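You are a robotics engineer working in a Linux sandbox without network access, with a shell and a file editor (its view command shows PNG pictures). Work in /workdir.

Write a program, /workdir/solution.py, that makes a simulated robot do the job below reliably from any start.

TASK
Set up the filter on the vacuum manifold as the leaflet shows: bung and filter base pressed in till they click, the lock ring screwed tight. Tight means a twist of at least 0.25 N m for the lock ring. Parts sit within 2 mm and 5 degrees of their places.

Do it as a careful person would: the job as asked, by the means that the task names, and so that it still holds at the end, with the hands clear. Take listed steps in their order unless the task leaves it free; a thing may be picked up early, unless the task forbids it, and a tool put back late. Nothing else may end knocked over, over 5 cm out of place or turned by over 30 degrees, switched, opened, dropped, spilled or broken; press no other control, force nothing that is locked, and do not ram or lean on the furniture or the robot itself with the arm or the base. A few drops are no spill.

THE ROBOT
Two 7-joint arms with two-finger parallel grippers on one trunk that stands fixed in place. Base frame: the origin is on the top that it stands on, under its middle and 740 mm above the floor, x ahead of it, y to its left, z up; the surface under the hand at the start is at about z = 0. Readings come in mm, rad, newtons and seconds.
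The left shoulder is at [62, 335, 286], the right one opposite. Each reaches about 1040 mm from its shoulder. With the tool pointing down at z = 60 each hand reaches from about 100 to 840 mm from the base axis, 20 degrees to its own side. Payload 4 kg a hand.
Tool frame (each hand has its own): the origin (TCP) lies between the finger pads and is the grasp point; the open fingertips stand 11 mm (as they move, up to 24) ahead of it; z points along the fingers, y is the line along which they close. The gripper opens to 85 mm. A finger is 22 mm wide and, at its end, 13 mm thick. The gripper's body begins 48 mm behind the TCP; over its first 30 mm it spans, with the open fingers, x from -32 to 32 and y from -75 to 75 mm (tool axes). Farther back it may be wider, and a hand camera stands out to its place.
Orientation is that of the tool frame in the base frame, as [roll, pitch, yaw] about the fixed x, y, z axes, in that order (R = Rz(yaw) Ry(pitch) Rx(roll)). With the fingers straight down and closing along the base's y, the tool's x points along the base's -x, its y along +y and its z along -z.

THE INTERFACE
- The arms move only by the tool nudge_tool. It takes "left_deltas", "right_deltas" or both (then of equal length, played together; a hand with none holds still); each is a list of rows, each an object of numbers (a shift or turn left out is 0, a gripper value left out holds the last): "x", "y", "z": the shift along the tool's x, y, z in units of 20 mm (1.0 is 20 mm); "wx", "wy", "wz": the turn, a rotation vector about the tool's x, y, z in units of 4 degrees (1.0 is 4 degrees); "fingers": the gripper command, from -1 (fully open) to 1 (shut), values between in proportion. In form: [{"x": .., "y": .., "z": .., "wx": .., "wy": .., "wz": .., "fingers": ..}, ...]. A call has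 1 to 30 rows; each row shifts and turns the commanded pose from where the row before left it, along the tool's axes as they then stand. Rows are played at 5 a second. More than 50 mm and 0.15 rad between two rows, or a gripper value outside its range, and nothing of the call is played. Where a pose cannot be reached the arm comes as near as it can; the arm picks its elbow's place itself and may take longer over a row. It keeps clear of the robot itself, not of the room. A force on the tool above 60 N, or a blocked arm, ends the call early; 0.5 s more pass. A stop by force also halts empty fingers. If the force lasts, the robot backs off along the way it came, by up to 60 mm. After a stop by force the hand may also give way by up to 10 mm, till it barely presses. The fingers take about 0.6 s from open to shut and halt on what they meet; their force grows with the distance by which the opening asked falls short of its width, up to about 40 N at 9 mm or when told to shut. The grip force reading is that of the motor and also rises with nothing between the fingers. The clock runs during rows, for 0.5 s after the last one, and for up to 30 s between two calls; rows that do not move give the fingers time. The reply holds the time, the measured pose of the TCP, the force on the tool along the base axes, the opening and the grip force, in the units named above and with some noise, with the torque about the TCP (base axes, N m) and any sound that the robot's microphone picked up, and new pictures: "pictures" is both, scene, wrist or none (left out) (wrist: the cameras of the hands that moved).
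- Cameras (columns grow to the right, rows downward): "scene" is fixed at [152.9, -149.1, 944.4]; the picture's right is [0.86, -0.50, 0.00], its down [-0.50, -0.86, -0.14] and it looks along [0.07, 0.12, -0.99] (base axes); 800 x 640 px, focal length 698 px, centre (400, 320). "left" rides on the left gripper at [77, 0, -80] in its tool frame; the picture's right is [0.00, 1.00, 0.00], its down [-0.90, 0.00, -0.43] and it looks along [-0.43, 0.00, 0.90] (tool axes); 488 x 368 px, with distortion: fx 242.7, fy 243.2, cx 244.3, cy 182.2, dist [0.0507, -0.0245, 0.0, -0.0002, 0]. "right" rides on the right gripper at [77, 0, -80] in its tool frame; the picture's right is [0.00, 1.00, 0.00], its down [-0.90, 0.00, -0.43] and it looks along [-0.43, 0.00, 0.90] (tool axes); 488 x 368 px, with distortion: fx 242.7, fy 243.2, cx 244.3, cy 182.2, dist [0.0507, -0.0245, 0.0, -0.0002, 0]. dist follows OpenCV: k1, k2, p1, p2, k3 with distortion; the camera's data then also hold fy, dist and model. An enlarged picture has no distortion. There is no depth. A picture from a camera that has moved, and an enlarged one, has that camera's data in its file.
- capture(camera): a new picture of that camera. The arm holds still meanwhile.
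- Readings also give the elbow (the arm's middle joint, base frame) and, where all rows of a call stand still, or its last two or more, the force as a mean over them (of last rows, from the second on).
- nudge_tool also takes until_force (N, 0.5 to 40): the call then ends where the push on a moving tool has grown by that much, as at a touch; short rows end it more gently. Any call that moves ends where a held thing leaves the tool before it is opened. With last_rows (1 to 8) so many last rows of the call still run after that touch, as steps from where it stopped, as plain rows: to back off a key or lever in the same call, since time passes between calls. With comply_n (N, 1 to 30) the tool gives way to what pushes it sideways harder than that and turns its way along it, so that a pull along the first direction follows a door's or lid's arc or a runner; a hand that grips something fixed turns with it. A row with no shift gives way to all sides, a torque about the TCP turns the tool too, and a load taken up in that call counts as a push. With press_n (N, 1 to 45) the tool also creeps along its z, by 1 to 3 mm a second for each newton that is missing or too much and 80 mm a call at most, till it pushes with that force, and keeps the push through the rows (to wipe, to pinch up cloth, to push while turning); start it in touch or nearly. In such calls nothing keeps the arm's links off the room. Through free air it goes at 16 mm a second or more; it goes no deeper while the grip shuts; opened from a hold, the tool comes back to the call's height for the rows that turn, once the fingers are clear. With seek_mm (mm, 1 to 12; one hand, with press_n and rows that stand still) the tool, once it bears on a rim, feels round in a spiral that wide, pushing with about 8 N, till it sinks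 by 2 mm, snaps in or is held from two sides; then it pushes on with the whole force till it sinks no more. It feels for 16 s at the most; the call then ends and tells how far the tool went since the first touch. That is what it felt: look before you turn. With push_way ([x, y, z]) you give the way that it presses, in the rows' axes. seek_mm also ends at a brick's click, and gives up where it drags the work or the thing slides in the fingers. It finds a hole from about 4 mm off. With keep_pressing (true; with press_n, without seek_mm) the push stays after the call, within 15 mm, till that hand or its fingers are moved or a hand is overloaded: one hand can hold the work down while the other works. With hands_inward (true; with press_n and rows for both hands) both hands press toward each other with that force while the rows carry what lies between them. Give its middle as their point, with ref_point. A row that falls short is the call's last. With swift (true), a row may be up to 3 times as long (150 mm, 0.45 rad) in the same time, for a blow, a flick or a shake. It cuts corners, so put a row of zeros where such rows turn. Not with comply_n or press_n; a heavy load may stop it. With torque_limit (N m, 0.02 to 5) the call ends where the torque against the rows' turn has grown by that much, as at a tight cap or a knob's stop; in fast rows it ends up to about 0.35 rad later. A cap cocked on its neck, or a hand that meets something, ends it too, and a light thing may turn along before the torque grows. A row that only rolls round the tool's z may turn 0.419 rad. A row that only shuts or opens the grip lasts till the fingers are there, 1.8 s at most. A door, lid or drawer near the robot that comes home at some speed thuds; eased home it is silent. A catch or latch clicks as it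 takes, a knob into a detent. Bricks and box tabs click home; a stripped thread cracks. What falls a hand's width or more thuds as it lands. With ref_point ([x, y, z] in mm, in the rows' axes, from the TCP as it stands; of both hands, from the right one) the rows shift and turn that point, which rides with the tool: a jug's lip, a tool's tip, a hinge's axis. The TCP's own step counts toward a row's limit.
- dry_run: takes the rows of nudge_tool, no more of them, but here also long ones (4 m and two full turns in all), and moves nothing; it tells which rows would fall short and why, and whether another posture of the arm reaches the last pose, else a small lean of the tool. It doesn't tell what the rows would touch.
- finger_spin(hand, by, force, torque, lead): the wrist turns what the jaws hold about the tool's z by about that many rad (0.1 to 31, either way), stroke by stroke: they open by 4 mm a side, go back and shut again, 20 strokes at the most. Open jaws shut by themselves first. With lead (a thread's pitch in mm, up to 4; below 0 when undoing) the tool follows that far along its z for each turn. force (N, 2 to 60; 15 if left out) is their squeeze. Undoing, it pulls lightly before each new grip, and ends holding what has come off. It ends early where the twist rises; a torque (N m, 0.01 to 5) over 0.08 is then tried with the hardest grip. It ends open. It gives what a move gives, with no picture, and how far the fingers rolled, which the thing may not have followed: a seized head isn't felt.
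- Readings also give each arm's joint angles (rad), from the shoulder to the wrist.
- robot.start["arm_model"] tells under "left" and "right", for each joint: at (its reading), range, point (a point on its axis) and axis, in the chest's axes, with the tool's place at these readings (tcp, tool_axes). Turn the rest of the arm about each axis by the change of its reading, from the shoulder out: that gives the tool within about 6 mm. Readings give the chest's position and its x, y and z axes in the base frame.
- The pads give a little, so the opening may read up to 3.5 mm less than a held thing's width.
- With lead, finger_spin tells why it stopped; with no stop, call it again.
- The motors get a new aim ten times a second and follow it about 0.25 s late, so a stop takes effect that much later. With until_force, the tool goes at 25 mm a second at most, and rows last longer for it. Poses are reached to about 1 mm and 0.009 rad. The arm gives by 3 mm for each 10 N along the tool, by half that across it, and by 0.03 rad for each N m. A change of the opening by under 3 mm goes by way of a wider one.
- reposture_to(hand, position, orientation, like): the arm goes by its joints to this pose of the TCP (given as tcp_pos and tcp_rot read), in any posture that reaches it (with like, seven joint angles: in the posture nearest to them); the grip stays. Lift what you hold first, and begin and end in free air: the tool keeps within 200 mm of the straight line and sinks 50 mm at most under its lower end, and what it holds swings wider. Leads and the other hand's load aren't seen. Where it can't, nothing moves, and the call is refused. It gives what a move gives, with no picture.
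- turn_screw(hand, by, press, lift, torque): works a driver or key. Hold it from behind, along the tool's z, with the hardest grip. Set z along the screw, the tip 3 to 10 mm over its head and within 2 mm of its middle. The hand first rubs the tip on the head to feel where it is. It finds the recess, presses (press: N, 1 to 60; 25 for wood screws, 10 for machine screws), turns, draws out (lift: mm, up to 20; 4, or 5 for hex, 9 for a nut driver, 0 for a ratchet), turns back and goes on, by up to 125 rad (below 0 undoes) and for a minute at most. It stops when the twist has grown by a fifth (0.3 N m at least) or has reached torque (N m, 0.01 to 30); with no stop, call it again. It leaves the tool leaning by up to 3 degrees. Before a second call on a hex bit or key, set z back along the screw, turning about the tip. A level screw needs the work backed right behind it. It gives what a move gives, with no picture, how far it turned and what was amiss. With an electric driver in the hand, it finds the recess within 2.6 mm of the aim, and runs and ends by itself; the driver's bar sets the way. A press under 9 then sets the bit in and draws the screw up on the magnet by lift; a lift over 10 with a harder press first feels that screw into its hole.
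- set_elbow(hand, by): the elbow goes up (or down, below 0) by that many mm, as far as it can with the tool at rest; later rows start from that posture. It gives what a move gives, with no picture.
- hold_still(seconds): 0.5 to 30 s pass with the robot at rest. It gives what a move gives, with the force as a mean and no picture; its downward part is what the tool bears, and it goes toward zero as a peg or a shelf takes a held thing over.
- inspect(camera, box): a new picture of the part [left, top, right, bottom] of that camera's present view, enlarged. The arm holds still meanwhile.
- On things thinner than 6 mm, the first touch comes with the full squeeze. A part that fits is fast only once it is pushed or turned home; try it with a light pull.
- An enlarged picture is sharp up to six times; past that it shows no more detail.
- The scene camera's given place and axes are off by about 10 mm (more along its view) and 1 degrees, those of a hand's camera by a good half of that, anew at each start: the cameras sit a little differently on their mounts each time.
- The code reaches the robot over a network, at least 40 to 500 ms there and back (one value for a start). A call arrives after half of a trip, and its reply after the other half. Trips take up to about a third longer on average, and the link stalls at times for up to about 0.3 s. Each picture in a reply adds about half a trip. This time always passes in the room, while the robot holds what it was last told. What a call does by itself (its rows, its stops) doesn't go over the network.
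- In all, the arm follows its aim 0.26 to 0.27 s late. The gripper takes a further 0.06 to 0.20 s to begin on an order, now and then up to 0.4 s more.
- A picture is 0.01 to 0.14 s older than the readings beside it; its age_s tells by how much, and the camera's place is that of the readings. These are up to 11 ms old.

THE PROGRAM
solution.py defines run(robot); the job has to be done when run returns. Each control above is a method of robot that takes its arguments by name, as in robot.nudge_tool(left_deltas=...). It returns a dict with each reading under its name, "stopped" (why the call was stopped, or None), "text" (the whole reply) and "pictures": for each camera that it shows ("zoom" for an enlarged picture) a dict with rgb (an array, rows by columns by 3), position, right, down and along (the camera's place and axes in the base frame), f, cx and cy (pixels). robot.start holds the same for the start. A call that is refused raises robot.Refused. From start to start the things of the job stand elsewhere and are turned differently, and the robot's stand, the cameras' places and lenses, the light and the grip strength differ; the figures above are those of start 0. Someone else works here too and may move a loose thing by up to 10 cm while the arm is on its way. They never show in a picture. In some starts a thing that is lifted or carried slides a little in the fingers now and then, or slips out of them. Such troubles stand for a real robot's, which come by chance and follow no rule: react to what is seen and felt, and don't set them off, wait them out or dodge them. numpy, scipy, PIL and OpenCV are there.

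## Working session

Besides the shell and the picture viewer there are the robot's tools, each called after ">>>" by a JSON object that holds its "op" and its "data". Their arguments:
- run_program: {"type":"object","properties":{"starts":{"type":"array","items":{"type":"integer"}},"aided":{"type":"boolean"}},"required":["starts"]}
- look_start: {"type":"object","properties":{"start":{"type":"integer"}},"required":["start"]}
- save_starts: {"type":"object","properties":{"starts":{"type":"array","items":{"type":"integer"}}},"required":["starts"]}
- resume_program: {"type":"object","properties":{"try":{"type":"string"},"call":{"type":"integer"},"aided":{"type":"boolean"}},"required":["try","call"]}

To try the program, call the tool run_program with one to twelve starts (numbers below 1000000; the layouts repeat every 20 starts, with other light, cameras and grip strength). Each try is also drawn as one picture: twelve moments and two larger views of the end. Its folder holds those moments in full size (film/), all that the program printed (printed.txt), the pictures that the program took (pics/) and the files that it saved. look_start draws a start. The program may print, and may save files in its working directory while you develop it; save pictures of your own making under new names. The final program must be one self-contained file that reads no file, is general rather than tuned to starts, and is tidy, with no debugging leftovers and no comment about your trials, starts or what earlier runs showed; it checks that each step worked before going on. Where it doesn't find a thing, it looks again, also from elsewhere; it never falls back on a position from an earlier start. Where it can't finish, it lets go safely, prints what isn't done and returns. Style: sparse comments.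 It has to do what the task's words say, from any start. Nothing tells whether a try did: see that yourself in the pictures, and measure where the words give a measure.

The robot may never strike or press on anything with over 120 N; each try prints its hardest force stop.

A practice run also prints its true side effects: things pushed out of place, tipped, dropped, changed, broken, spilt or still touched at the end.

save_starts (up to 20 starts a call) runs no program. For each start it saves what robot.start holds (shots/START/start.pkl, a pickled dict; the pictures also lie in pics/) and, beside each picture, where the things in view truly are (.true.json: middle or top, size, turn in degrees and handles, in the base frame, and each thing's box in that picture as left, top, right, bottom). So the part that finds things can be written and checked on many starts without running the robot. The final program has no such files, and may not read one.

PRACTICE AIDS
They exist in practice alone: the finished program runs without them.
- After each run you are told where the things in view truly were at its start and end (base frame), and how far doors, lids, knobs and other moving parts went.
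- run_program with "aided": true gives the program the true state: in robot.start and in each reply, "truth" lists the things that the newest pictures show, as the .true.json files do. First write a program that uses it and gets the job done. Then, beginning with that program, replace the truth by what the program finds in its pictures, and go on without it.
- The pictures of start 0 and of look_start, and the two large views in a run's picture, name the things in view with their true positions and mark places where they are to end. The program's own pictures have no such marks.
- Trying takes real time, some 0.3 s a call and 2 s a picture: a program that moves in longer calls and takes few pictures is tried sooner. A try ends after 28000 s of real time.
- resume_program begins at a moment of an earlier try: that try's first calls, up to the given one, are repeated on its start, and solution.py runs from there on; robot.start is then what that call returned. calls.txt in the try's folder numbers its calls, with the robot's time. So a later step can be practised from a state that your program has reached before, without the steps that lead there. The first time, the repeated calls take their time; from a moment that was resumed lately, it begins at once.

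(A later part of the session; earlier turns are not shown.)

```bash
cd /workdir && cat src/a_base.py src/b_things.py src/c_view.py
```

```text
"""Sets up the vacuum filter: bung, base, disc, funnel and lock ring, in the leaflet's order.

Lengths are in mm, forces in N, headings and tilts in degrees. Poses are 4 x 4 matrices.
"""
from collections import namedtuple
from contextlib import suppress
from itertools import product

import cv2
import numpy as np
from scipy.optimize import least_squares
from scipy.spatial.distance import cdist
from scipy.spatial.transform import Rotation

UP = np.array([0.0, 0.0, 1.0])


class Failed(Exception):
    """A step could not be done."""


class NoWay(Failed):
    """The arm has no free way to go where it should."""


class NoGrip(Failed):
    """A part lies where the fingers have no room."""


class Stopped(Failed):
    """The arm met something on its way."""


def unit(v):
    return v / np.maximum(np.linalg.norm(v, axis=-1, keepdims=True), 1e-9)


def ramp(x, low, high):
    return np.clip((x - low) / (high - low), 0, 1)


def turn(vector):
    return cv2.Rodrigues(np.asarray(vector, float))[0]


def turn_of(matrix):
    return Rotation.from_matrix(matrix).as_rotvec()


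def pose(place, axes=np.eye(3)):
    T = np.eye(4)
    T[:3, :3], T[:3, 3] = axes, place
    return T


def leaning(heading, tilt=0):
    """Axes whose z leans by tilt from the vertical toward the heading."""
    return turn(UP * np.radians(heading)) @ turn([0, np.radians(tilt), 0])


def tool_axes(heading, tilt=0):
    """Fingers down, raised by tilt toward the heading; the camera is on the heading's side."""
    return leaning(heading, -tilt) @ np.diag([1.0, -1.0, -1.0])


def shifted(T, by):
    return pose(T[:3, 3] + by, T[:3, :3])


def at_height(T, z):
    return shifted(T, UP * (z - T[2, 3]))


def carried(T, points):
    return points @ T[:3, :3].T + T[:3, 3]


def tilt_of(T):
    return np.degrees(np.arccos(np.clip(T[2, 2], -1, 1)))


def heading_of(vector):
    return np.degrees(np.arctan2(vector[1], vector[0]))


def angle_between(A, B):
    return np.degrees(np.linalg.norm(turn_of(B[:3, :3] @ A[:3, :3].T)))


def between(A, B, share):
    swing = turn(share * turn_of(B[:3, :3] @ A[:3, :3].T))
    return pose(A[:3, 3] + share * (B[:3, 3] - A[:3, 3]), swing @ A[:3, :3])


def steps(start, stops, stride=30.0, swing=7.0):
    """The poses on straight ways from start through the stops."""
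    way = []
    for stop in stops:
        length = np.linalg.norm(stop[:3, 3] - start[:3, 3])
        count = int(np.ceil(max(length / stride, angle_between(start, stop) / swing, 1e-3)))
        way += [between(start, stop, k / count) for k in range(1, count + 1)]
        start = stop
    return way


def grid(low, high, step):
    return np.array(list(product(*(np.arange(a, b + 1e-6, step) for a, b in zip(low, high)))))


# ---------------------------------------------------------------- the things

class Block:
    """Room that something takes up: a box, widened by a radius round its z. Soft blocks are partly empty."""

    def __init__(self, low, high, radius=0.0, T=np.eye(4), soft=False):
        self.low, self.high, self.radius, self.T, self.soft = np.array(low), np.array(high), radius, T, soft

    def placed(self, T):
        return Block(self.low, self.high, self.radius, T @ self.T, self.soft)

    def gaps(self, points):
        local = (points - self.T[:3, 3]) @ self.T[:3, :3]
        out = np.maximum(self.low - local, local - self.high)
        level = np.linalg.norm(np.maximum(out[:, :2], 0), axis=1) + np.minimum(out[:, :2].max(1), 0) - self.radius
        return np.hypot(np.maximum(level, 0), np.maximum(out[:, 2], 0)) + np.minimum(np.maximum(level, out[:, 2]), 0)


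def frame(x0, x1, y0, y1, z0, z1=None):
    z1 = z0 if z1 is None else z1
    corners = np.array([[x0, y0, z0], [x1, y0, z1], [x1, y1, z1], [x0, y1, z0]], float)
    return list(zip(corners, np.roll(corners, -1, 0)))


class Shape:
    """A thing's look: a profile (radius, height) turned about z, straight edges, and where its paint is and isn't."""

    def __init__(self, paint, profile=(), edges=(), painted=(), bare=(), blocks=(), tilts=(0,), turns=(0,), spacing=2.5):
        self.paint, self.edges, self.tilts, self.turns, self.spacing = paint, edges, tilts, turns, spacing
        self.profile = np.array(profile, float).reshape(-1, 2)
        self.painted, self.bare = (np.array(points, float).reshape(-1, 3) for points in (painted, bare))
        self.radius, self.height = self.profile.max(0, initial=0)
        self.middle, self.gape = UP * self.height / 2, 2 * self.radius + 14
        self.blocks = blocks or [Block((0, 0, 0), (0, 0, self.height), self.radius)]
        self.solid = np.zeros((1000, 400), np.uint8)
        if len(profile) > 2 and paint != "glass":
            cv2.fillPoly(self.solid, [np.rint(self.profile * 10).astype(np.int32) + [0, 20]], 1)
            self.solid = cv2.erode(self.solid, np.ones((5, 5), np.uint8))

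    def above(self, z):
        profile, shown = np.maximum(self.profile, (0, z)), self.profile[:, 1] > z
        return Shape(self.paint, profile[shown | np.roll(shown, 1) | np.roll(shown, -1)], spacing=self.spacing)

    def span(self, T):
        """The lowest and the highest z that it reaches in this pose."""
        middle, spread = T[2, 3] + self.profile[:, 1] * T[2, 2], self.profile[:, 0] * np.hypot(*T[:2, 2])
        return (middle - spread).min(initial=1e4), (middle + spread).max(initial=0)

    def resting(self, spot, heading, tilt, floor):
        """The pose in which it rests on the floor with its middle over the spot."""
        axes = leaning(heading, tilt)
        drop = -self.span(pose((0, 0, 0), axes))[0] if tilt else 0
        return pose([*(spot - (axes @ self.middle)[:2]), floor + drop], axes)

    def centre(self, T):
        return carried(T, self.middle)

    def in_sight(self, points, eye):
        if not self.solid.any():
            return np.ones(len(points), bool)
        x, y, z = np.float32(points.T[..., None] + unit(eye - points).T[..., None] * np.arange(1, 45) ** 1.5 / 3) * 10
        return ~cv2.remap(self.solid, cv2.magnitude(x, y), z + 20, cv2.INTER_NEAREST).any(1)

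    def outline(self, T, eye):
        """Points on the edges that the eye sees, their directions, and points on the painted faces."""
        eye = carried(np.linalg.inv(T), eye)
        points, ways, faces, lines = [], [], [self.painted], list(self.edges)
        for (r, z), (r1, z1) in zip(self.profile, np.roll(self.profile, -1, 0)):
            a = np.linspace(0, 2 * np.pi, int(2 * np.pi * r / self.spacing), endpoint=False)
            out = np.column_stack([np.cos(a), np.sin(a), 0 * a])
            points.append(out * r + UP * z)
            ways.append(out[:, [1, 0, 2]] * (-1, 1, 0))
            # White shows as such only where the light falls on it.
            lit = (unit(out * (z1 - z) - UP * (r1 - r)) @ T[2, :3] > 0.2) | (self.paint != "white")
            rings = 0 if len(self.painted) else int((np.hypot(r1 - r, z1 - z) + 5.5) / 8)
            faces += [out[lit][::2] * (r + s * (r1 - r)) + UP * (z + s * (z1 - z)) for s in (np.arange(rings) + 0.5) / rings]
            if z1 - z > 3:
                cosine = (r + (eye[2] - z) * (r1 - r) / (z1 - z)) / max(np.hypot(*eye[:2]), 1e-6)
                for side in (-1, 1) if abs(cosine) < 1 else ():
                    a = np.arctan2(eye[1], eye[0]) + side * np.arccos(cosine)
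                    out = np.array([np.cos(a), np.sin(a), 0])
                    lines.append((out * r + UP * z, out * r1 + UP * z1))
        for a, b in lines:
            count = max(1, int(np.linalg.norm(b - a) / self.spacing))
            points.append(a + (b - a) * ((np.arange(count) + 0.5) / count)[:, None])
            ways.append(np.tile(unit(b - a), (count, 1)))
        points, ways, faces = np.vstack(points), np.vstack(ways), np.vstack(faces)
        seen = self.in_sight(points, eye)
        return carried(T, points[seen]), ways[seen] @ T[:3, :3].T, carried(T, faces[self.in_sight(faces, eye)])


PORT_TOP = 66.0
PORT = [(16.95, PORT_TOP), (14.2, PORT_TOP)]
SUPPORTS = (-59, 51)
# The manifold's y points to the wall behind it. Other work takes up the bench on either side.
SURROUNDINGS = [Block((-2000, 385, -100), (2000, 2000, 2000)), Block((560, -2000, -100), (2000, 2000, 270), soft=True),
                *(Block((-2000, y, -100), (x, 2000, z), soft=True)
                  for x, y, z in ((-330, -135, 66), (-277, -25, 108), (-330, 45, 140), (-450, 160, 270)))]
SHAPES = {
    "manifold": Shape("pale", PORT, frame(-79, 79, -44, 44, 6) + sum((frame(x, x + 8, -30, 30, 54) for x in SUPPORTS), []),
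                      painted=grid((-36, -36, 6), (36, 36, 6), 18), turns=range(-180, 0, 4), spacing=5,
                      blocks=[Block((-79, -44, 0), (79, 44, 6)), Block((-100, -13, 0), (100, 13, 48)),
                              *(Block((x, -30, 0), (x + 8, 30, 54)) for x in SUPPORTS), *SURROUNDINGS]),
    "leaflet": Shape("pale", (), [frame(0, 57.5, -210, 210, 0, 100)[k] for k in (0, 2, 3)],
                     painted=grid((6, -190, 10), (6, 190, 10), 20),
                     bare=grid((-12, -190, 0), (-12, 190, 0), 20), turns=range(-90, 91, 3), spacing=8,
                     blocks=[Block((0, -210, -100), (150, 210, 306), T=pose((0, 0, 0), leaning(0, 30)))]),
    "stand": Shape("white", (), frame(-65.5, 65.5, -30.5, 30.5, 30), painted=grid((-60, -24, 30), (60, 24, 30), 24),
                   blocks=[Block((-65, -30, 0), (65, 30, 32))], turns=range(0, 180, 4), spacing=5),
    "port": Shape("pale", PORT, spacing=1.2),
    "bung": Shape("red", [(12, 0), (13.5, 3), (13.5, 18), (16.95, 18), (16.95, 30), (6.5, 30), (5.3, 28.8), (5.3, 0)],
                  tilts=(0, 180, 77), spacing=2),
    "base": Shape("white", [(5, 0), (5, 22), (23.45, 36), (23.45, 72), (17.1, 72), (16.5, 68), (2.85, 68), (2.85, 0)],
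                  tilts=(0, 180, 90)),
    "disc": Shape("yellow", [(15.9, 0.8), (15.9, 7), (15.2, 8), (0, 8), (0, 0.8)], spacing=2),
    "funnel": Shape("glass", [(23.3, 0.3), (23.3, 4), (19.55, 4), (19.55, 85), (16.5, 85), (16.5, 1.2)],
                    tilts=(0, 180, 92.6), spacing=3),
    "ring": Shape("blue", [(28.7, 0), (28.7, 21), (20.2, 21), (20.2, 15), (24.2, 15), (24.2, 0)], tilts=(0, 180, 90)),
}

# seat: the height of its foot when put on. entry: how far it goes down after meeting the part below.
# hidden: how much of it is then out of sight. waists: where the fingertips hold it when it stands upright, lies,
# or is upside down. widths: what the opening may then read. drop: how far short of its seat the hand has to stop.
Part = namedtuple("Part", "seat entry hidden waists widths drop clicks", defaults=(0, False))
PARTS = {
    "bung": Part(48, 18, 18, (22.5, 24, 6), (23, 37), clicks=True),
    "base": Part(54, 24, 24, (52, 55, 45), (43, 50), clicks=True),
    "disc": Part(122, 4, 4, (4.8, 4, 4), (27, 35), drop=2.5),
    "funnel": Part(126, 4, 30, (65, 55, 25), (35, 43)),
    "ring": Part(124, 72, 0, (14.5, 16, 5), (52, 61), drop=9.5),
}
PLATE_TOP, STAND_TOP, POST_TOP = 6.0, 30.0, 38.0
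RING_HOME, PITCH, TWIST = 115.0, 3.0, 0.38

# The table and the robot's own stand.
ROOM = [Block((-2000, -2000, -100), (2000, 2000, 0)), Block((0, 0, 0), (0, 0, 38), 52),
        Block((-100, -26, 0), (70, 26, 106)), Block((-60, 0, 0), (0, 0, 1000), 22)]


# ---------------------------------------------------------------- seeing

RESTING = (50, 50, 0.01, 1e-4, 1e-4, 1)
LOOSE = (5, 5, 5, 0.1, 0.1, 0.1)
SEEN, SURE = 0.4, 0.6
MAT_COOL, MAT_LIGHT = 0.27, 4.9


def camera_of(picture):
    axes = np.column_stack([picture["right"], picture["down"], picture["along"]])
    return pose(picture["position"], Rotation.from_matrix(axes).as_matrix())


def tone_of(picture):
    return np.log(cv2.GaussianBlur(np.asarray(picture["rgb"], np.float32), (0, 0), 0.8) + 8)


def cast_of(picture):
    """A camera's colour cast, by how blue the mat looks in a wide picture."""
    red, _, blue = np.moveaxis(tone_of(picture), 2, 0)
    return np.float32([-0.5, 0, 0.5]) * float(np.percentile(blue - red, 85) - MAT_COOL)


class View:
    """An undistorted picture, in which shapes are searched for and fitted."""

    def __init__(self, picture, camera, cast):
        self.eye, self.axes = camera[:3, 3], camera[:3, :3]
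        self.f, self.principal = picture["f"], np.array([picture["cx"], picture["cy"]]) - 0.5
        self.tone = tone_of(picture) - cast
        self.size = np.array(self.tone.shape[1::-1])
        red, green, blue = np.moveaxis(self.tone, 2, 0)
        cool = blue - red
        mat = abs(cool - MAT_COOL) < 0.11
        mat_cool, mat_light = (np.median(cool[mat]), np.median(green[mat])) if mat.mean() > 0.03 else (MAT_COOL, MAT_LIGHT)
        pale = ramp(mat_cool - cool, 0.05, 0.13) * ramp(cool, -0.45, -0.3)
        self.paints = {"red": ramp(red - green, 0.3, 0.5), "blue": ramp(cool - mat_cool, 0.25, 0.42), "pale": pale,
                       "yellow": ramp(green - blue, 0.25, 0.45) * ramp(red - green, 0.55, 0.4),
                       "white": pale * ramp(green - mat_light, 0, 0.2),
                       "glass": pale * ramp(green - mat_light, 0.55, 0.35) * ramp(green - mat_light, -0.5, -0.3)}
        gx, gy = (cv2.Sobel(self.tone, cv2.CV_32F, d, 1 - d) / 8 for d in (1, 0))
        along, across = (gx * gx - gy * gy).sum(2), 2 * (gx * gy).sum(2)
        strength, angle = ramp(np.hypot(along, across) ** 0.5, 0.01, 0.04), np.arctan2(across, along) / 2
        self.edges = np.array([strength * np.cos(angle - k * np.pi / 12) ** 16 for k in range(12)])

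    def project(self, points):
        seen = self.axes.T @ points.reshape(-1, 3).T - (self.eye @ self.axes)[:, None]
        pixels = seen[:2] * (self.f / np.maximum(seen[2], 1)) + self.principal[:, None]
        return pixels.T.reshape(*points.shape[:-1], 2)

    def scale(self, point):
        return self.f / max((point - self.eye) @ self.axes[:, 2], 30)

    def normals(self, points, ways):
        """The directions across the edges in the picture, and their numbers among self.edges."""
        normals = unit(self.project(points + 0.1 * ways) - self.project(points))[:, ::-1] * [1, -1]
        return normals, np.rint(np.arctan2(normals[:, 1], normals[:, 0]) * 12 / np.pi).astype(int) % 12

    def read(self, image, pixels, layer=0):
        column, row = (np.rint(pixels[..., k]).astype(np.int32) for k in (0, 1))
        inside = (column >= 0) & (column < self.size[0]) & (row >= 0) & (row < self.size[1])
        return image.take((layer * self.size[1] + row) * self.size[0] + column, mode="clip") * inside

    def paint_match(self, shape, T, faces, shifts=np.zeros(3)):
        painted, bare = (self.read(self.paints[shape.paint], self.project(points + shifts[..., None, :]))
                         for points in (faces, carried(T, shape.bare)))
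        return np.maximum(painted.sum(-1) / max(len(faces), 1) - bare.sum(-1) / max(len(shape.bare), 1), 0)

    def nearest_edges(self, points, normals, reach):
        """For each point the offset in pixels to the best edge along its normal, and how clear that edge is."""
        offsets = np.arange(-reach - 1, reach + 1.01, 0.5)
        scan = (self.project(points)[:, None] + offsets[:, None] * normals[:, None]).astype(np.float32)
        tones = cv2.remap(self.tone, scan[..., 0], scan[..., 1], cv2.INTER_CUBIC, borderMode=cv2.BORDER_REPLICATE)
        slope = np.linalg.norm(tones[:, 2:] - tones[:, :-2], axis=2)
        before, here, after = slope[:, :-2], slope[:, 1:-1], slope[:, 2:]
        found = offsets[2:-2] + 0.25 * (before - after) / np.minimum(before - 2 * here + after, -1e-6)
        peak = (here >= before) & (here >= after)
        best = np.arange(len(points)), (peak * np.sqrt(here) / (1 + (offsets[2:-2] / reach) ** 2)).argmax(1)
        inside = ((scan[:, [0, -1]] >= 0) & (scan[:, [0, -1]] < self.size)).all((1, 2))
        return np.clip(found[best], -reach, reach), (peak * ramp(here, 0.01, 0.04))[best] * inside

    def fit(self, shape, T, leeway=RESTING, reach=4.0, axes=np.eye(3)):
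        """Moves the shape onto the picture's edges, as far as leeway along and about axes allows; gives (score, pose)."""
        scale = self.scale(shape.centre(T))
        fine = max(2, 0.6 * scale)
        stiffness, moved = np.diag((fine / np.array(leeway)) ** 2), np.zeros(6)
        for pixels in np.geomspace(max(fine, reach * scale), fine, 8):
            points, ways, _ = shape.outline(T, self.eye)
            normals, _ = self.normals(points, ways)
            offsets, clear = self.nearest_edges(points, normals, pixels)
            centre = shape.centre(T)
            motions = [*axes.T, *(np.cross(axis, points - centre) for axis in axes.T)]
            J = np.column_stack([((self.project(points + 1e-3 * m) - self.project(points)) * normals).sum(1) * 1e3
                                 for m in motions])
            change = np.zeros(6)
            for _ in range(4):
                weight = 100 / len(points) * clear / (1 + (3 * (offsets - J @ change) / pixels) ** 2)
                change = np.linalg.solve(J.T * weight @ J + stiffness, J.T * weight @ offsets - stiffness @ moved)
            moved += change
            T = pose(centre + axes @ change[:3], turn(axes @ change[3:])) @ shifted(T, -centre)
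        return self.rate(shape, T, fine), T

    def rate(self, shape, T, fine):
        points, ways, faces = shape.outline(T, self.eye)
        normals, layers = self.normals(points, ways)
        offsets, _ = self.nearest_edges(points, normals, fine)
        match = self.read(self.edges, self.project(points) + offsets[:, None] * normals, layers)
        return (match * ramp(abs(offsets) / fine, 1, 0.5)).mean() * np.sqrt(self.paint_match(shape, T, faces))

    def search(self, shape, spots, step, floors=(0,), tilts=(0,)):
        """The best (score, pose) of the shape resting over one of the spots."""
        if not len(spots):
            return 0.0, None
        width = 2 * int(0.6 * step * self.scale(np.r_[spots.mean(0), 0]) + 0.5) + 1
        edges = np.array([cv2.dilate(e, np.ones((width, width), np.uint8)) for e in self.edges])
        rests = [(heading, tilt, floor) for tilt in tilts for floor in floors
                 for heading in (range(0, 360, 12) if tilt % 180 else shape.turns)]
        tiles = np.floor(spots / (20 * step)) @ [1, 1000]
        found = {}
        for tile in np.unique(tiles):
            here = np.pad(spots[tiles == tile], ((0, 0), (0, 1)))
            columns = self.project(here[:, None] + grid((0, 0, 0), (0, 0, 70), 10))
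            if self.read(self.paints[shape.paint], columns).max() < 0.7:
                continue
            for rest in rests:
                T = shape.resting(here.mean(0)[:2], *rest)
                points, ways, faces = shape.outline(T, self.eye)
                painted = self.paint_match(shape, T, faces[::1 + len(faces) // 20], here - here.mean(0))
                shifts, painted = (here - here.mean(0))[painted > 0.3], painted[painted > 0.3]
                if len(shifts):
                    match = self.read(edges, self.project(points + shifts[:, None]), self.normals(points, ways)[1])
                    scores = match.mean(1) * np.sqrt(painted)
                    for _ in range(3):
                        best = shifts[scores.argmax()]
                        found.setdefault(rest[1:], []).append((scores.max(), shifted(T, best)))
                        scores = scores * (np.linalg.norm(shifts - best, axis=1) > 1.5 * step)
        fits = [self.fit(shape, T, reach=1.2 * step)
                for kind in found.values() for _, T in sorted(kind, key=lambda f: -f[0])[:6]]
        return max(fits, key=lambda f: f[0], default=(0.0, None))
```

```bash
cd /workdir && cat src/d_arm.py src/e_plan.py
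```

```text
# ---------------------------------------------------------------- the arms

class Link:
    """The robot's controls, with its newest readings and all that it has heard."""

    def __init__(self, robot):
        self.robot, self.reading, self.sounds = robot, dict(robot.start), []

    def call(self, control, **arguments):
        reply = getattr(self.robot, control)(**arguments)
        self.reading.update(reply)
        for line in reply["text"].splitlines():
            if line.startswith("heard:"):
                self.sounds += line.replace(",", " ").split()[1:]
        return reply

    def view(self, camera, T, middle=(0, 0), half=1e4):
        """A new view through the camera, which has the pose T, of the pixels round the middle."""
        first = self.robot.start["pictures"][camera]
        size = np.array(first["rgb"].shape[1::-1])
        half = np.clip(half, size.min() / 12, size / 2)
        middle = np.clip(middle, half, size - half)
        box = np.rint([*(middle - half), *(middle + half)]).astype(int).tolist()
        return View(self.call("inspect", camera=camera, box=box)["pictures"]["zoom"], T, cast_of(first))


def hand_balls(opening):
    """The gripper, its camera and the wrist as balls (x, y, z, radius) in the tool frame."""
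    tip, half = np.interp(opening, (0, 47, 70, 85), (24, 22, 17, 11)), opening / 2
    sides = [(x, half + 6.5, tip - back, 7) for x in (-5, 5) for back in (7, 20)]
    sides += [(0, half + 13, tip - 42, 14), (0, 49 + opening / 7, -42, 15), (0, 25, -45, 19), (0, 40, -72, 23), (57, 26, -152, 30)]
    middle = [(0, 0, -80, 32), (83, 0, -100, 25), (-36, 0, -102, 24), (0, 0, -112, 40)]
    middle += [(0, 0, z, 46) for z in (-155, -205, -255, -309)]
    return np.array(middle + [(x, s * y, z, r) for x, y, z, r in sides for s in (-1, 1)], float)


def balls_at(T, balls):
    return np.column_stack([carried(T, balls[:, :3]), balls[:, 3]])


class Arm:
    def __init__(self, link, side):
        self.link, self.side, self.outward = link, side, 1 if side == "left" else -1
        start = link.robot.start
        model, chest = start["arm_model"][side], pose(start["chest position"], np.transpose(start["chest axes"]))
        self.rest, self.ranges = np.array(model["at"]), np.array(model["range"])
        self.points, self.axes = carried(chest, np.array(model["point"])), unit(model["axis"] @ chest[:3, :3].T)
        self.tool = chest @ pose(model["tcp"], Rotation.from_matrix(np.transpose(model["tool_axes"])).as_matrix())
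        self.lens = start["pictures"][side]
        self.mount, self.mount_error = np.linalg.inv(self.pose) @ camera_of(self.lens), np.eye(4)
        self.force, self.load, self.grip, self.width = np.zeros(3), None, None, None
        self.other, self.parked, self.leans, self.halted_at = None, None, False, None

    def read(self, name):
        return np.array(self.link.reading[f"{self.side}_{name}"])

    @property
    def pose(self):
        return pose(self.read("tcp_pos"), Rotation.from_euler("xyz", self.read("tcp_rot")).as_matrix())

    @property
    def camera(self):
        return self.pose @ self.mount @ self.mount_error

    def links(self, q):
        """The joints' points and axes, and the tool's pose."""
        R, t, points, axes = np.eye(3), np.zeros(3), np.empty((7, 3)), np.empty((7, 3))
        for i in range(7):
            points[i], axes[i] = R @ self.points[i] + t, R @ self.axes[i]
            R = R @ turn(self.axes[i] * (q[i] - self.rest[i]))
            t = points[i] - R @ self.points[i]
        return points, axes, pose(t, R) @ self.tool

    def solve(self, q, goal):
        for _ in range(2):
            points, axes, T = self.links(q)
            J = np.vstack([np.cross(axes, T[:3, 3] - points).T / 1000, axes.T])
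            error = np.r_[(goal[:3, 3] - T[:3, 3]) / 1000, turn_of(goal[:3, :3] @ T[:3, :3].T)]
            q = q + J.T @ np.linalg.solve(J @ J.T + 1e-6 * np.eye(6), error)
        return q

    def margin(self, q):
        return min((q - self.ranges[:, 0]).min(), (self.ranges[:, 1] - q).min())

    def postures(self, goal, swivels=range(-45, 46, 15)):
        """Joint angles that reach the goal with the elbow up."""
        points, axes, straight = self.links(np.zeros(7))
        shoulder, (upper, fore, hand) = points[1], np.diff([*points[[1, 3, 5], 2], straight[2, 3]])
        wrist = goal[:3, 3] - hand * goal[:3, 2]
        span, way = np.linalg.norm(wrist - shoulder), unit(wrist - shoulder)
        if not abs(upper - fore) < span < upper + fore:
            return []
        bend = np.arccos((span ** 2 - upper ** 2 - fore ** 2) / (2 * upper * fore))
        rise = np.arctan2(fore * np.sin(bend), upper + fore * np.cos(bend))

        def zyz(M, s):
            return np.arctan2(s * M[1, 2], s * M[0, 2]), s * np.arccos(M[2, 2].clip(-1, 1)), np.arctan2(s * M[2, 1], -s * M[2, 0])

        found = []
        for swivel, s, t in product(np.radians(swivels), (1, -1), (1, -1)):
            y = turn(way * swivel) @ unit(np.cross(UP, way))
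            z = turn(-y * rise) @ way
            top = np.column_stack([np.cross(y, z), y, z])
            rest = (top @ turn([0, bend, 0])).T @ goal[:3, :3] @ straight[:3, :3].T
            found.append(np.r_[zyz(top, s), bend, zyz(rest, t)] * np.round(axes[:, 1] + axes[:, 2]))
        return [self.solve(q, goal) for q in found if self.margin(q) > 0.1]

    def balls(self, q, hand, T=None, girth=50):
        points, _, modelled = self.links(q)
        limbs = np.vstack([np.linspace(points[1], points[3], 6)[1:], np.linspace(points[3], points[5], 6)[1:]])
        return np.vstack([np.pad(limbs, ((0, 0), (0, 1)), constant_values=girth), balls_at(modelled if T is None else T, hand)])

    def berth(self):
        """The room that the robot keeps the other arm out of, which is wide round the links."""
        balls = self.balls(self.read("joint angles"), hand_balls(self.read("opening")), self.pose, girth=105)
        return np.vstack([balls, np.r_[self.points[1], 80]])

    def play(self, way, opening=None, rest=0, **options):
        """Takes the tool from where it is through the poses; gives why it was stopped, if it was."""
        rows, start = [], self.pose
        for A, B in zip([start] + way, way):
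            step = np.linalg.inv(A) @ B
            values = np.r_[step[:3, 3] / 20, np.degrees(turn_of(step[:3, :3])) / 4]
            rows.append(dict(zip(("x", "y", "z", "wx", "wy", "wz"), values.tolist())))
        rows += [{"x": 0.0} for _ in range(rest)]
        if opening is not None:
            rows[0]["fingers"] = float(1 - 2 * opening / 85)
        for k in range(0, len(rows), 30):
            reply = self.link.call("nudge_tool", **{f"{self.side}_deltas": rows[k:k + 30]}, **options)
            self.force = np.array(reply.get(f"{self.side}_mean force", reply[f"{self.side}_force"]))
            leant, self.leans = self.leans, "leant on" in reply["text"]
            self.check_load()
            if self.leans and not leant:
                self.back_off([start] + way)
            if reply["stopped"]:
                return reply["stopped"]

    def back_off(self, way):
        """Goes back a little along the way on which it has met something."""
        self.halted_at = self.pose
        k = np.argmin([np.linalg.norm((T - self.pose)[:3, 3]) + angle_between(T, self.pose) for T in way])
        self.play(steps(self.pose, way[max(k - 2, 0):max(k, 1)][::-1], 10), rest=2)
        raise Stopped(f"the {self.side} arm met something")

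    def move(self, stops, stride=30.0, **options):
        way = [self.pose] + steps(self.pose, stops, stride)
        if self.play(way[1:], rest=2, **options):
            self.back_off(way)
        if np.linalg.norm(self.pose[:3, 3] - stops[-1][:3, 3]) > 15:
            raise Failed(f"the {self.side} hand didn't get there")

    def shift(self, by, stride=30.0, **options):
        return self.play(steps(self.pose, [shifted(self.pose, by)], stride), rest=3, **options)

    def fingers(self, opening):
        self.play([], opening, rest=1)

    def pinch(self, name, opening=0):
        before, (least, most) = self.read("opening"), PARTS[name].widths
        self.fingers(opening)
        if not least < self.read("opening") < most:
            self.fingers(before)
            raise Failed(f"the fingers missed the {name}")

    def check_load(self):
        if self.load and self.read("opening") < self.width - 5:
            name, self.load = self.load, None
            self.fingers(self.width + 12)
            raise Failed(f"the {name} slipped out of the fingers")

    def look(self, point, radius=1e4):
        seen = carried(np.linalg.inv(self.camera), point)
        scale = self.lens["f"] / max(seen[2], 1)
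        return self.link.view(self.side, self.camera, seen[:2] * scale + (self.lens["cx"], self.lens["cy"]), radius * scale)


# ---------------------------------------------------------------- finding ways

# onward: gives, for the last stop, some ways of which the arm should then be able to go one.
Choice = namedtuple("Choice", "arm stops cost onward", defaults=(0.0, None))
Posture = namedtuple("Posture", "pose joints")
HEIGHTS = (200, 270, 340)


def crowding(balls, blocks, others=None, leeway=0):
    """A cost for how near the balls come to the blocks and the other balls; infinite if they overlap beyond leeway."""
    cost = 0.0
    gaps = [((block.gaps(balls[:, :3]) - balls[:, 3]).min(), block.soft) for block in blocks]
    if others is not None:
        gaps.append(((cdist(balls[:, :3], others[:, :3]) - balls[:, 3:] - others[:, 3]).min(), False))
    for gap, soft in gaps:
        cost += max(30 - gap, 0) ** 2 / 15
        if gap < 1:
            cost += 20 * (1 - gap) if soft else 400 + 50 * (1 - gap) if gap > 1 - leeway else np.inf
    return cost


def strain(arm, trace):
    """A cost for working with these joint angles near the joints' ends or with a low elbow."""
    return 150 * max(0.5 - arm.margin(trace), 0) ** 2 + max(600 - arm.links(trace[-1])[0][3, 2], 0) / 20


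class Planner:
    """Picks among ways to do a thing the one that keeps clearest of the room and of the joints' ends."""

    def __init__(self, arms, things):
        self.arms, self.things, self.refused, self.failed, self.latest = arms, things, [], [], []
        self.room = ROOM + [Block((0, 0, 0), (0, 0, 200), 58, pose(arm.points[1] * (1, 1, 0))) for arm in arms]

    def blocks(self, without=()):
        names = [name for name in self.things if name not in (*without, *(arm.load for arm in self.arms))]
        return self.room + [block.placed(self.things[name]) for name in names for block in SHAPES[name].blocks]

    def staleness(self, T):
        """A cost that makes another attempt differ from those that failed."""
        return 80 * sum(np.linalg.norm((T - old)[:3, 3]) < 25 and angle_between(T, old) < 25 for old in self.failed)

    def foresee(self, choices, hand, blocks):
        """A rough cost for the best of some later choices, whatever the way there."""
        best = np.inf
        for choice in choices:
            arm, stops = choice.arm, choice.stops
            promising = choice.cost + crowding(balls_at(stops[-1], hand), blocks) < best
            for q in arm.postures(stops[-1], (0,)) if promising else ():
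                total = choice.cost + strain(arm, q[None]) + crowding(arm.balls(q, hand), blocks, arm.other.parked)
                if total < best and self.rehearse(arm, q, stops[-1], stops[:1]) is not None:
                    best = min(best, total + self.dead_end(choice, q))
        return best

    def dead_end(self, choice, q):
        """A cost for ending with joint angles from which the arm can't go on."""
        ways = choice.onward(choice.stops[-1]) if choice.onward else [[]]
        return 300 * all(self.rehearse(choice.arm, q, choice.stops[-1], way) is None for way in ways)

    def ways(self, arm, goal):
        """Straight ways at several heights; for an empty hand also ways by another posture."""
        start, q = arm.pose, arm.read("joint angles")
        yield [goal]
        for z in sorted({max(z, goal[2, 3]) for z in (min(start[2, 3], HEIGHTS[0]), *HEIGHTS)}):
            yield [at_height(start, max(z, start[2, 3])), at_height(goal, z), goal]
        for z in () if arm.load else sorted({max(z, goal[2, 3]) for z in HEIGHTS[1:]}):
            gate = at_height(goal, z)
            postures = [p for p in arm.postures(gate) if not any(np.allclose(p, r, atol=0.2) for r in self.refused)]
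            postures.sort(key=lambda p: np.linalg.norm(p - q) / 2 + abs(p[2]) - 4 * min(arm.margin(p), 0.7))
            for p in postures[:4]:
                yield [at_height(start, max(z, start[2, 3])), Posture(gate, p), goal]

    def rehearse(self, arm, q, start, stops):
        """The joint angles along the stops, or None if the arm can't follow them."""
        trace = [q]
        for stop in stops:
            if isinstance(stop, Posture):
                trace += list(np.linspace(trace[-1], stop.joints, 20)[1:])
                start = stop.pose
                continue
            for T in steps(start, [stop]):
                trace.append(arm.solve(trace[-1], T))
                if abs(trace[-1] - trace[-2]).max() > 0.4 or arm.margin(trace[-1]) < min(0.07, arm.margin(q) - 0.01):
                    return None
            start = stop
        return np.array(trace)

    def plan(self, choices, opening, touching=()):
        """The best choice and the way to its first stop. Its stops may come near the things named in touching."""
        hand = hand_balls(opening)
        blocks, fewer = self.blocks(), self.blocks(touching)
        others = {arm: arm.other.berth() for arm in self.arms}
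        ranked = []
        for choice in choices:
            balls = np.vstack([balls_at(T, hand) for T in steps(choice.stops[0], choice.stops, 15)])
            cost = choice.cost + self.staleness(choice.stops[0]) + crowding(balls, fewer, others[choice.arm], leeway=5)
            ranked.append((cost, choice))
        ranked.sort(key=lambda r: r[0] + angle_between(r[1].arm.pose, r[1].stops[0]) / 30)
        best, worked = (np.inf, None, None), 0
        for cost, choice in ranked:
            arm, stops = choice.arm, choice.stops
            if cost >= best[0] or worked > 15 or not arm.postures(stops[-1]):
                continue
            laden = hand
            if arm.load:
                shape = SHAPES[arm.load]
                load = [(0, 0, k * shape.height, np.hypot(shape.radius, shape.height / 4)) for k in (0.25, 0.75)]
                laden = np.vstack([hand, balls_at(arm.grip, np.array(load))])
            for way in self.ways(arm, stops[0]):
                by_joints = any(isinstance(stop, Posture) for stop in way)
                if cost + 15 * by_joints >= best[0]:
                    break
                there = self.rehearse(arm, arm.read("joint angles"), arm.pose, way)
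                work = None if there is None else self.rehearse(arm, there[-1], stops[0], stops)
                if work is None:
                    continue
                balls = [arm.balls(q, laden) for q in there[min(2, len(there) - 1):]]
                balls += [arm.balls(q, hand[:0]) for q in work]
                total = (cost + 15 * by_joints + crowding(np.vstack(balls), blocks, others[arm])
                         + 2 * np.linalg.norm(np.diff(there, axis=0), axis=1).sum()
                         + 20 * max(0.3 - arm.margin(there), 0) + strain(arm, work))
                total += self.dead_end(choice, work[-1]) if total < best[0] else 0
                worked += total < np.inf
                best = min(best, (total, choice, way), key=lambda b: b[0])
        if best[1] is None:
            raise NoWay("there is no free way for the hand")
        return best[1:]

    def follow(self, arm, stops, opening=None):
        """Moves through what should be free air. If it isn't, the arm keeps away from that place from then on."""
        try:
            arm.move(stops, opening=opening)
        except Stopped:
            self.room.append(Block((0, 0, -80), (0, 0, -80), 5, arm.halted_at, soft=True))
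            raise

    def withdraw(self, arm):
        """Draws the hand back along its fingers till it is clear of everything."""
        hand, blocks = hand_balls(arm.read("opening")), self.blocks()
        for back in range(0, 151, 15):
            T = arm.pose @ pose(UP * -back)
            if crowding(balls_at(T, hand), blocks, arm.other.berth()) < np.inf:
                return arm.move([T], stride=10) if back else None

    def travel(self, choices, opening=None, touching=()):
        """Brings an arm to the first stop of the best choice, which it gives."""
        for _ in range(4):
            choice, way = self.plan(choices, opening or choices[0].arm.read("opening"), touching)
            arm = choice.arm
            self.latest.append(choice.stops[0])
            if len(way) > 1 and isinstance(way[1], Posture):
                gate, joints = way[1]
                self.follow(arm, way[:1])
                try:
                    arm.link.call("reposture_to", hand=arm.side, position=gate[:3, 3].tolist(), like=joints.tolist(),
                                  orientation=Rotation.from_matrix(gate[:3, :3]).as_euler("xyz").tolist())
                except arm.link.robot.Refused:
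                    self.refused.append(joints)
                    continue
                way = way[2:]
            self.follow(arm, way, opening)
            return choice
        raise NoWay("the arm can't change its posture")
```

```bash
cd /workdir && cat dev.py build.py lg.sh tv.py fake.py mont.py; grep -n "leant\|met something" runs/045_start85/log.txt | cut -c1-400
```

```text
# ---- dev
import time, pickle, sys
np.set_printoptions(precision=2, suppress=True, linewidth=200)
NM={'bung':'rubber bung','base':'filter base','disc':'sintered filter disc','funnel':'filter funnel','ring':'lock ring','stand':'filter parts stand','leaflet':'filter leaflet'}
DEV={'n':0,'job':None,'truth':{},'pic':0}
def LOG(*a):
    j=DEV['job']; open('log.txt','a').write(f"[{DEV['n']} {j.link.reading['time'] if j else 0:.0f}s cpu{time.process_time():.0f}] "+' '.join(map(str,a))+'\n')
_call=Link.call
def call(self,control,**k):
    DEV['n']+=1
    try: r=_call(self,control,**k)
    except self.robot.Refused as e: LOG('REFUSED',control,e); raise
    ex=[l[:150] for l in r['text'].split('\n') if not l.startswith(('time','left_','right_','chest','left joints','right joints','hardest','stops so','truth','taken'))]
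    if ex and control!='inspect': LOG('   !',ex)
    if control=='inspect': DEV['pic']+=1
    for t in r.get('truth',[]) or []: DEV['truth'][t['name']]=t
    return r
Link.call=call
def tru(name):
    t=DEV['truth'].get(NM.get(name)); return (t['centre'],t['tilt']) if t else ''
_vi=View.__init__
def vi(self,picture,camera,cast): _vi(self,picture,camera,cast); self.id=DEV['n']; self.rgb=picture['rgb']; self.camera=camera; self.picture=picture; self.last=None
View.__init__=vi
def snap(v,items,tag):
    im=np.ascontiguousarray(np.asarray(v.rgb)[...,::-1]).copy()
    for sh,T in items:
        if T is None: continue
        for u in v.project(sh.outline(T,v.eye)[0]): cv2.circle(im,tuple(np.rint(u).astype(int).tolist()),1,(255,0,255),-1)
    cv2.imwrite(f'v{v.id:04d}_{tag}.jpg',im)
    pickle.dump((v.camera,[T for _,T in items],DEV['truth'],[(a.pose,a.grip) for a in DEV['job'].arms]),open(f'v{v.id:04d}_{tag}.pkl','wb'))
def nameof(shape): return next((n for n,s in SHAPES.items() if s is shape or (s.paint==shape.paint and s.height==shape.height and n in PARTS)),'?')
_fit=View.fit; _search=View.search
def search(self,shape,*a,**k):
    DEV['quiet']=True; t=time.process_time(); r=_search(self,shape,*a,**k); DEV['quiet']=False; n=nameof(shape)
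    if r[0]>0.2: LOG(f'   search {n} {r[0]:.2f}',shape.centre(r[1]),f'tilt {tilt_of(r[1]):.0f} {time.process_time()-t:.1f}s',tru(n))
    return r
def fit(self,shape,T,leeway=RESTING,*a,**k):
    r=_fit(self,shape,T,leeway,*a,**k); n=nameof(shape)
    if not DEV.get('quiet'):
        if r[0]>0.2: LOG(f'   fit {n} {r[0]:.2f}',shape.centre(r[1]),'moved',shape.centre(r[1])-shape.centre(T),f'tilt {tilt_of(r[1]):.1f}',tru(n))
        if not DEV.get('noticing') and (self.last is None or r[0]>self.last): self.last=r[0]; snap(self,[(shape,r[1])],n)
    return r
View.search=search; View.fit=fit
_notice=Job.notice
def notice(self,view,names,*a,**k):
    DEV['noticing']=True; r=_notice(self,view,names,*a,**k); DEV['noticing']=False
    LOG('  noticed',r); snap(view,[(SHAPES[n],self.things[n]) for n in r],'notice'); return r
Job.notice=notice
def wrap(cls,name,show=None):
    f=getattr(cls,name)
    def g(self,*a,**k):
        if show is None: LOG(name,*[x.side if isinstance(x,Arm) else x for x in a if isinstance(x,(Arm,str))])
        t=time.process_time()
        try: r=f(self,*a,**k)
        except Failed as e: LOG('FAILED in',name,e); raise
        if show: LOG(' ',name,show(self,r,*a),f'{time.process_time()-t:.1f}s')
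        return r
    setattr(cls,name,g)
for n in('find_port','take','put_on','put_down','tighten','click_bung','let_go','screw','back_out','make_room'): wrap(Job,n)
def desc(T): return f"{T[:3,3].round(0)} h{heading_of(np.cross(T[:3,1],-UP)):.0f} t{np.degrees(np.arcsin(np.clip(T[2,0],-1,1))):.0f}"
wrap(Planner,'plan',lambda s,r,*a:f"{r[0].arm.side} {desc(r[0].stops[0])} way {['J' if isinstance(w,Posture) else round(w[2,3]) for w in r[1]]} from q {r[0].arm.read('joint angles')}")
wrap(Job,'adjust_cameras',lambda s,r,*a:f"{r[0]} miss {r[1]} "+' '.join(f"{x.mount_error[:3,3]} {np.degrees(turn_of(x.mount_error[:3,:3]))}" for x in s.arms))
wrap(Job,'sits',lambda s,r,arms,n,z:f"{n} {r} {s.things[n][:3,3]-s.axis-UP*z} tilt {tilt_of(s.things[n]):.1f}")
wrap(Job,'sink',lambda s,r,arm,z,l:f"push {r:.1f} at {arm.pose[:3,3]} over {arm.pose[2,3]-z:.1f} F {arm.force}"+(f" foot-axis {(arm.pose@arm.grip)[:3,3]-s.axis}" if arm.load else ''))
_gg=Job.gauge_grip
def gg(self,arm):
    a=arm.grip; _gg(self,arm); LOG('  gauge',arm.load,'foot',a[:3,3],'->',arm.grip[:3,3],f'turned {angle_between(a,arm.grip):.1f}')
Job.gauge_grip=gg
wrap(Arm,'fingers',lambda s,r,o:f"{s.side} {o:.0f} -> {s.read('opening')} {s.read('grasp_force')} at {s.pose[:3,3]} F {s.force}")
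_tw=Job.twist
def tw(self,arm):
    holder=arm.other; r=_tw(self,arm); LOG(f'   twist {r:.2f}',arm.read('moment'),holder.read('moment'),desc(arm.pose),arm.force,holder.read('force')); return r
Job.twist=tw
_shift=Arm.shift
def shift(self,by,*a,**k):
    r=_shift(self,by,*a,**k); LOG('     shift',np.array(by),'->',self.pose[:3,3],self.force,'STOP' if r else ''); return r
Arm.shift=shift
_ns=Job.next_step
def ns(self):
    pickle.dump((self.things,self.stack,self.scene_error,self.axis,self.tight,self.link.sounds,[(a.mount,a.mount_error,a.load,a.grip) for a in self.arms]),open(f"state{DEV['n']:04d}.pkl",'wb'))
    LOG('=== step; stack',self.stack,self.link.sounds); return _ns(self)
Job.next_step=ns
def run(robot):
    if RESUME: robot.start['pictures']={c:robot.capture(camera=c)['pictures'][c] for c in ('scene','left','right')}
    j=Job(robot); DEV['job']=j
    if RESUME:
        DEV['n']=RESUME[0]; st=pickle.loads(RESUME[1]); j.things.update(st[0]); j.stack,j.scene_error,j.axis,j.tight,j.link.sounds=st[1:6]
        for a,s in zip(j.arms,st[6]): a.mount,a.mount_error,a.load,a.grip=s
    try: j.do()
    finally: print('sounds',j.link.sounds,'calls',DEV['n'],'pics',DEV['pic'],'cpu',round(time.process_time()),'time',j.link.reading['time'])
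import sys,glob
s=''.join(open(f).read() for f in sorted(glob.glob('src/*.py')))
if len(sys.argv)>1:
    s+=open('dev.py').read()
    if len(sys.argv)>2:
        f=glob.glob(f'runs/{sys.argv[2]}*/state{int(sys.argv[3]):04d}.pkl')[0]; s+=f"RESUME=({sys.argv[3]},{open(f,'rb').read()!r})\n"
    else: s+="RESUME=None\n"
open('solution.py','w').write(s); compile(s,'solution.py','exec')
#!/bin/bash
# lg.sh RUN from_call to_call [all]
awk -v a=$2 -v b=$3 '{n=substr($1,2)+0} n>=a && n<=b' runs/$1/log.txt | if [ -z "$4" ]; then grep -v '^\[[^]]*\]  *\(shift\|fit\|search\)'; else cat; fi | cut -c1-${W:-190}
import pickle,json,glob,time,sys
exec(''.join(open(f).read() for f in sorted(glob.glob('src/*.py'))))
from mont import mont
np.set_printoptions(precision=2,suppress=True,linewidth=200)
NM={'bung':'rubber bung','base':'filter base','disc':'sintered filter disc','funnel':'filter funnel','ring':'lock ring','stand':'filter parts stand','leaflet':'filter leaflet'}
def draw(v,rgb,items,k=1):
    im=cv2.resize(np.ascontiguousarray(rgb),None,fx=k,fy=k,interpolation=cv2.INTER_CUBIC)
    for n,T in items:
        if T is None: continue
        for u in v.project((SHAPES[n] if isinstance(n,str) else n).outline(T,v.eye)[0]): cv2.circle(im,tuple(np.rint((u+.5)*k-.5).astype(int).tolist()),1 if k>1 else 0,(255,0,255),-1)
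    return im
def loadpic(f):
    d=json.load(open(f.replace('.png','.json'))); d['rgb']=cv2.imread(f)[...,::-1]; return d
def start(i):
    st=pickle.load(open(f'shots/{i}/start.pkl','rb')); T={}
    for f in glob.glob(f'shots/{i}/pics/*.true.json'):
        for t in json.load(open(f))['things']: T[t['name']]=t
    return st,T
_TH={}
def _th(f): return cv2.resize(cv2.imread(f),(40,32),interpolation=cv2.INTER_AREA).astype(np.float32)
def saved(run,pat):
    for f in sorted(glob.glob(f'runs/{run}*/v*_{pat}.pkl')):
        d=f.rsplit('/',1)[0]; n=int(f.rsplit('/',1)[1][1:5]); cam,Ts,truth,arms=pickle.load(open(f,'rb'))
        if d not in _TH: g=glob.glob(f'{d}/pics/*_zoom.png'); _TH[d]=g,np.array([_th(x) for x in g])
        g,th=_TH[d]; k=np.abs(th-_th(f[:-3]+'jpg')).mean((1,2,3)).argmin()
        yield n,loadpic(g[k]),cam,Ts,truth,arms
class R:
    class Refused(Exception): pass
def job(i):
    r=R(); r.start=start(i%20)[0]; return Job(r)
def cast_for(run,cam,arms):
    c='scene' if cam[2,3]>800 else ('left','right')[int(np.argmin([np.linalg.norm(a[0][:3,3]-cam[:3,3]) for a in arms]))]
    if run.startswith('044'): run='039_start54'
    return c,cast_of(loadpic(f'runs/{run}/pics/000_{c}.png'))
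OLD={}; exec(''.join(open(f).read() for f in sorted(glob.glob('tmp/src_044/*.py'))),OLD)
from tv import *
class Fake:
    """kinematics only"""
    class Refused(Exception): pass
    def __init__(s,i): s.start,s.T=start(i); s.r=dict(s.start); s.cmd={}
    def bind(s,j): s.arms={a.side:a for a in j.arms}; s.cmd={k:a.pose for k,a in s.arms.items()}
    def set(s,h,T,q):
        s.cmd[h]=T; s.r.update({h+'_tcp_pos':T[:3,3],h+'_tcp_rot':Rotation.from_matrix(T[:3,:3]).as_euler('xyz'),h+'_joint angles':q})
    def nudge_tool(s,**k):
        h='left' if 'left_deltas' in k else 'right'; a=s.arms[h]; T=s.cmd[h]; q=np.array(s.r[h+'_joint angles'])
        for r in k[h+'_deltas']:
            T=T@pose([20*r.get(x,0) for x in 'xyz'],turn([np.radians(4*r.get('w'+x,0)) for x in 'xyz'])); q=a.solve(q,T)
            if a.margin(q)<0: print('  LIMIT',h,q)
            if 'fingers' in r: s.r[h+'_opening']=max((1-r['fingers'])*42.5,s.width)
        s.set(h,T,q); return dict(s.r,text='',stopped=None)
    width=0
    def reposture_to(s,hand,position,orientation,like):
        s.set(hand,pose(position,Rotation.from_euler('xyz',orientation).as_matrix()),np.array(like)); return dict(s.r,text='',stopped=None)
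def desc(T): return f"h{heading_of(np.cross(T[:3,1],-UP)):.0f}/t{np.degrees(np.arcsin(np.clip(T[2,0],-1,1))):.0f}"
def setup(i):
    r=Fake(i); j=Job(r); r.bind(j); th=pickle.load(open(f'tmp/things{i}.pkl','rb')); T=r.T
    off=np.r_[SHAPES['stand'].centre(th['stand'])[:2]-T[NM['stand']]['centre'][:2],0]
    L=T[NM['leaflet']]; A=leaning(L['yaw']+90); j.things['leaflet']=pose(np.r_[L['centre'][:2],0]-A[:,0]*96.5,A)
    M=th['manifold']; M=M if M[0,1]>0 else M@pose((0,0,0),leaning(180)); j.things['manifold']=shifted(M,-off); j.things['stand']=shifted(th['stand'],-off); j.axis=j.things['manifold'][:3,3]; j.things['port']=pose(j.axis)
    for n in PARTS: j.things[n]=SHAPES[n].resting(np.array(T[NM[n]]['centre'][:2]),0,180*(n=='base' and i==5),38*(n=='disc'))
    return r,j
import sys,glob
from PIL import Image, ImageDraw
def mont(files,cols,out='tmp/a.png',size=None):
    ims=[Image.open(f).convert('RGB') if isinstance(f,str) else Image.fromarray(f) for f in files]
    w,h=size or (max(i.size[0] for i in ims),max(i.size[1] for i in ims))
    im=Image.new('RGB',(w*cols,h*((len(ims)+cols-1)//cols)))
    for k,i in enumerate(ims):
        if size: i=i.resize(size)
        if isinstance(files[k],str): ImageDraw.Draw(i).text((3,3),files[k].split('/')[-1],fill=(255,255,0))
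        im.paste(i,((k%cols)*w,(k//cols)*h))
    im.save(out)
if __name__=='__main__':
    mont(sys.argv[2:],int(sys.argv[1]))
435:[314 766s cpu204]    ! ['the right upper arm leant on something, up to 15 N']
436:[315 767s cpu204]    ! ['the right upper arm leant on something, up to 5 N']
437:[315 767s cpu204] FAILED in screw the right arm met something
442:[319 774s cpu204] FAILED in tighten the right arm met something
492:[404 966s cpu213]    ! ['the right upper arm leant on something, up to 10 N']
493:[405 967s cpu213] FAILED in fingers the right arm met something
494:[405 967s cpu213] FAILED in screw the right arm met something
499:[409 975s cpu213] FAILED in tighten the right arm met something
```

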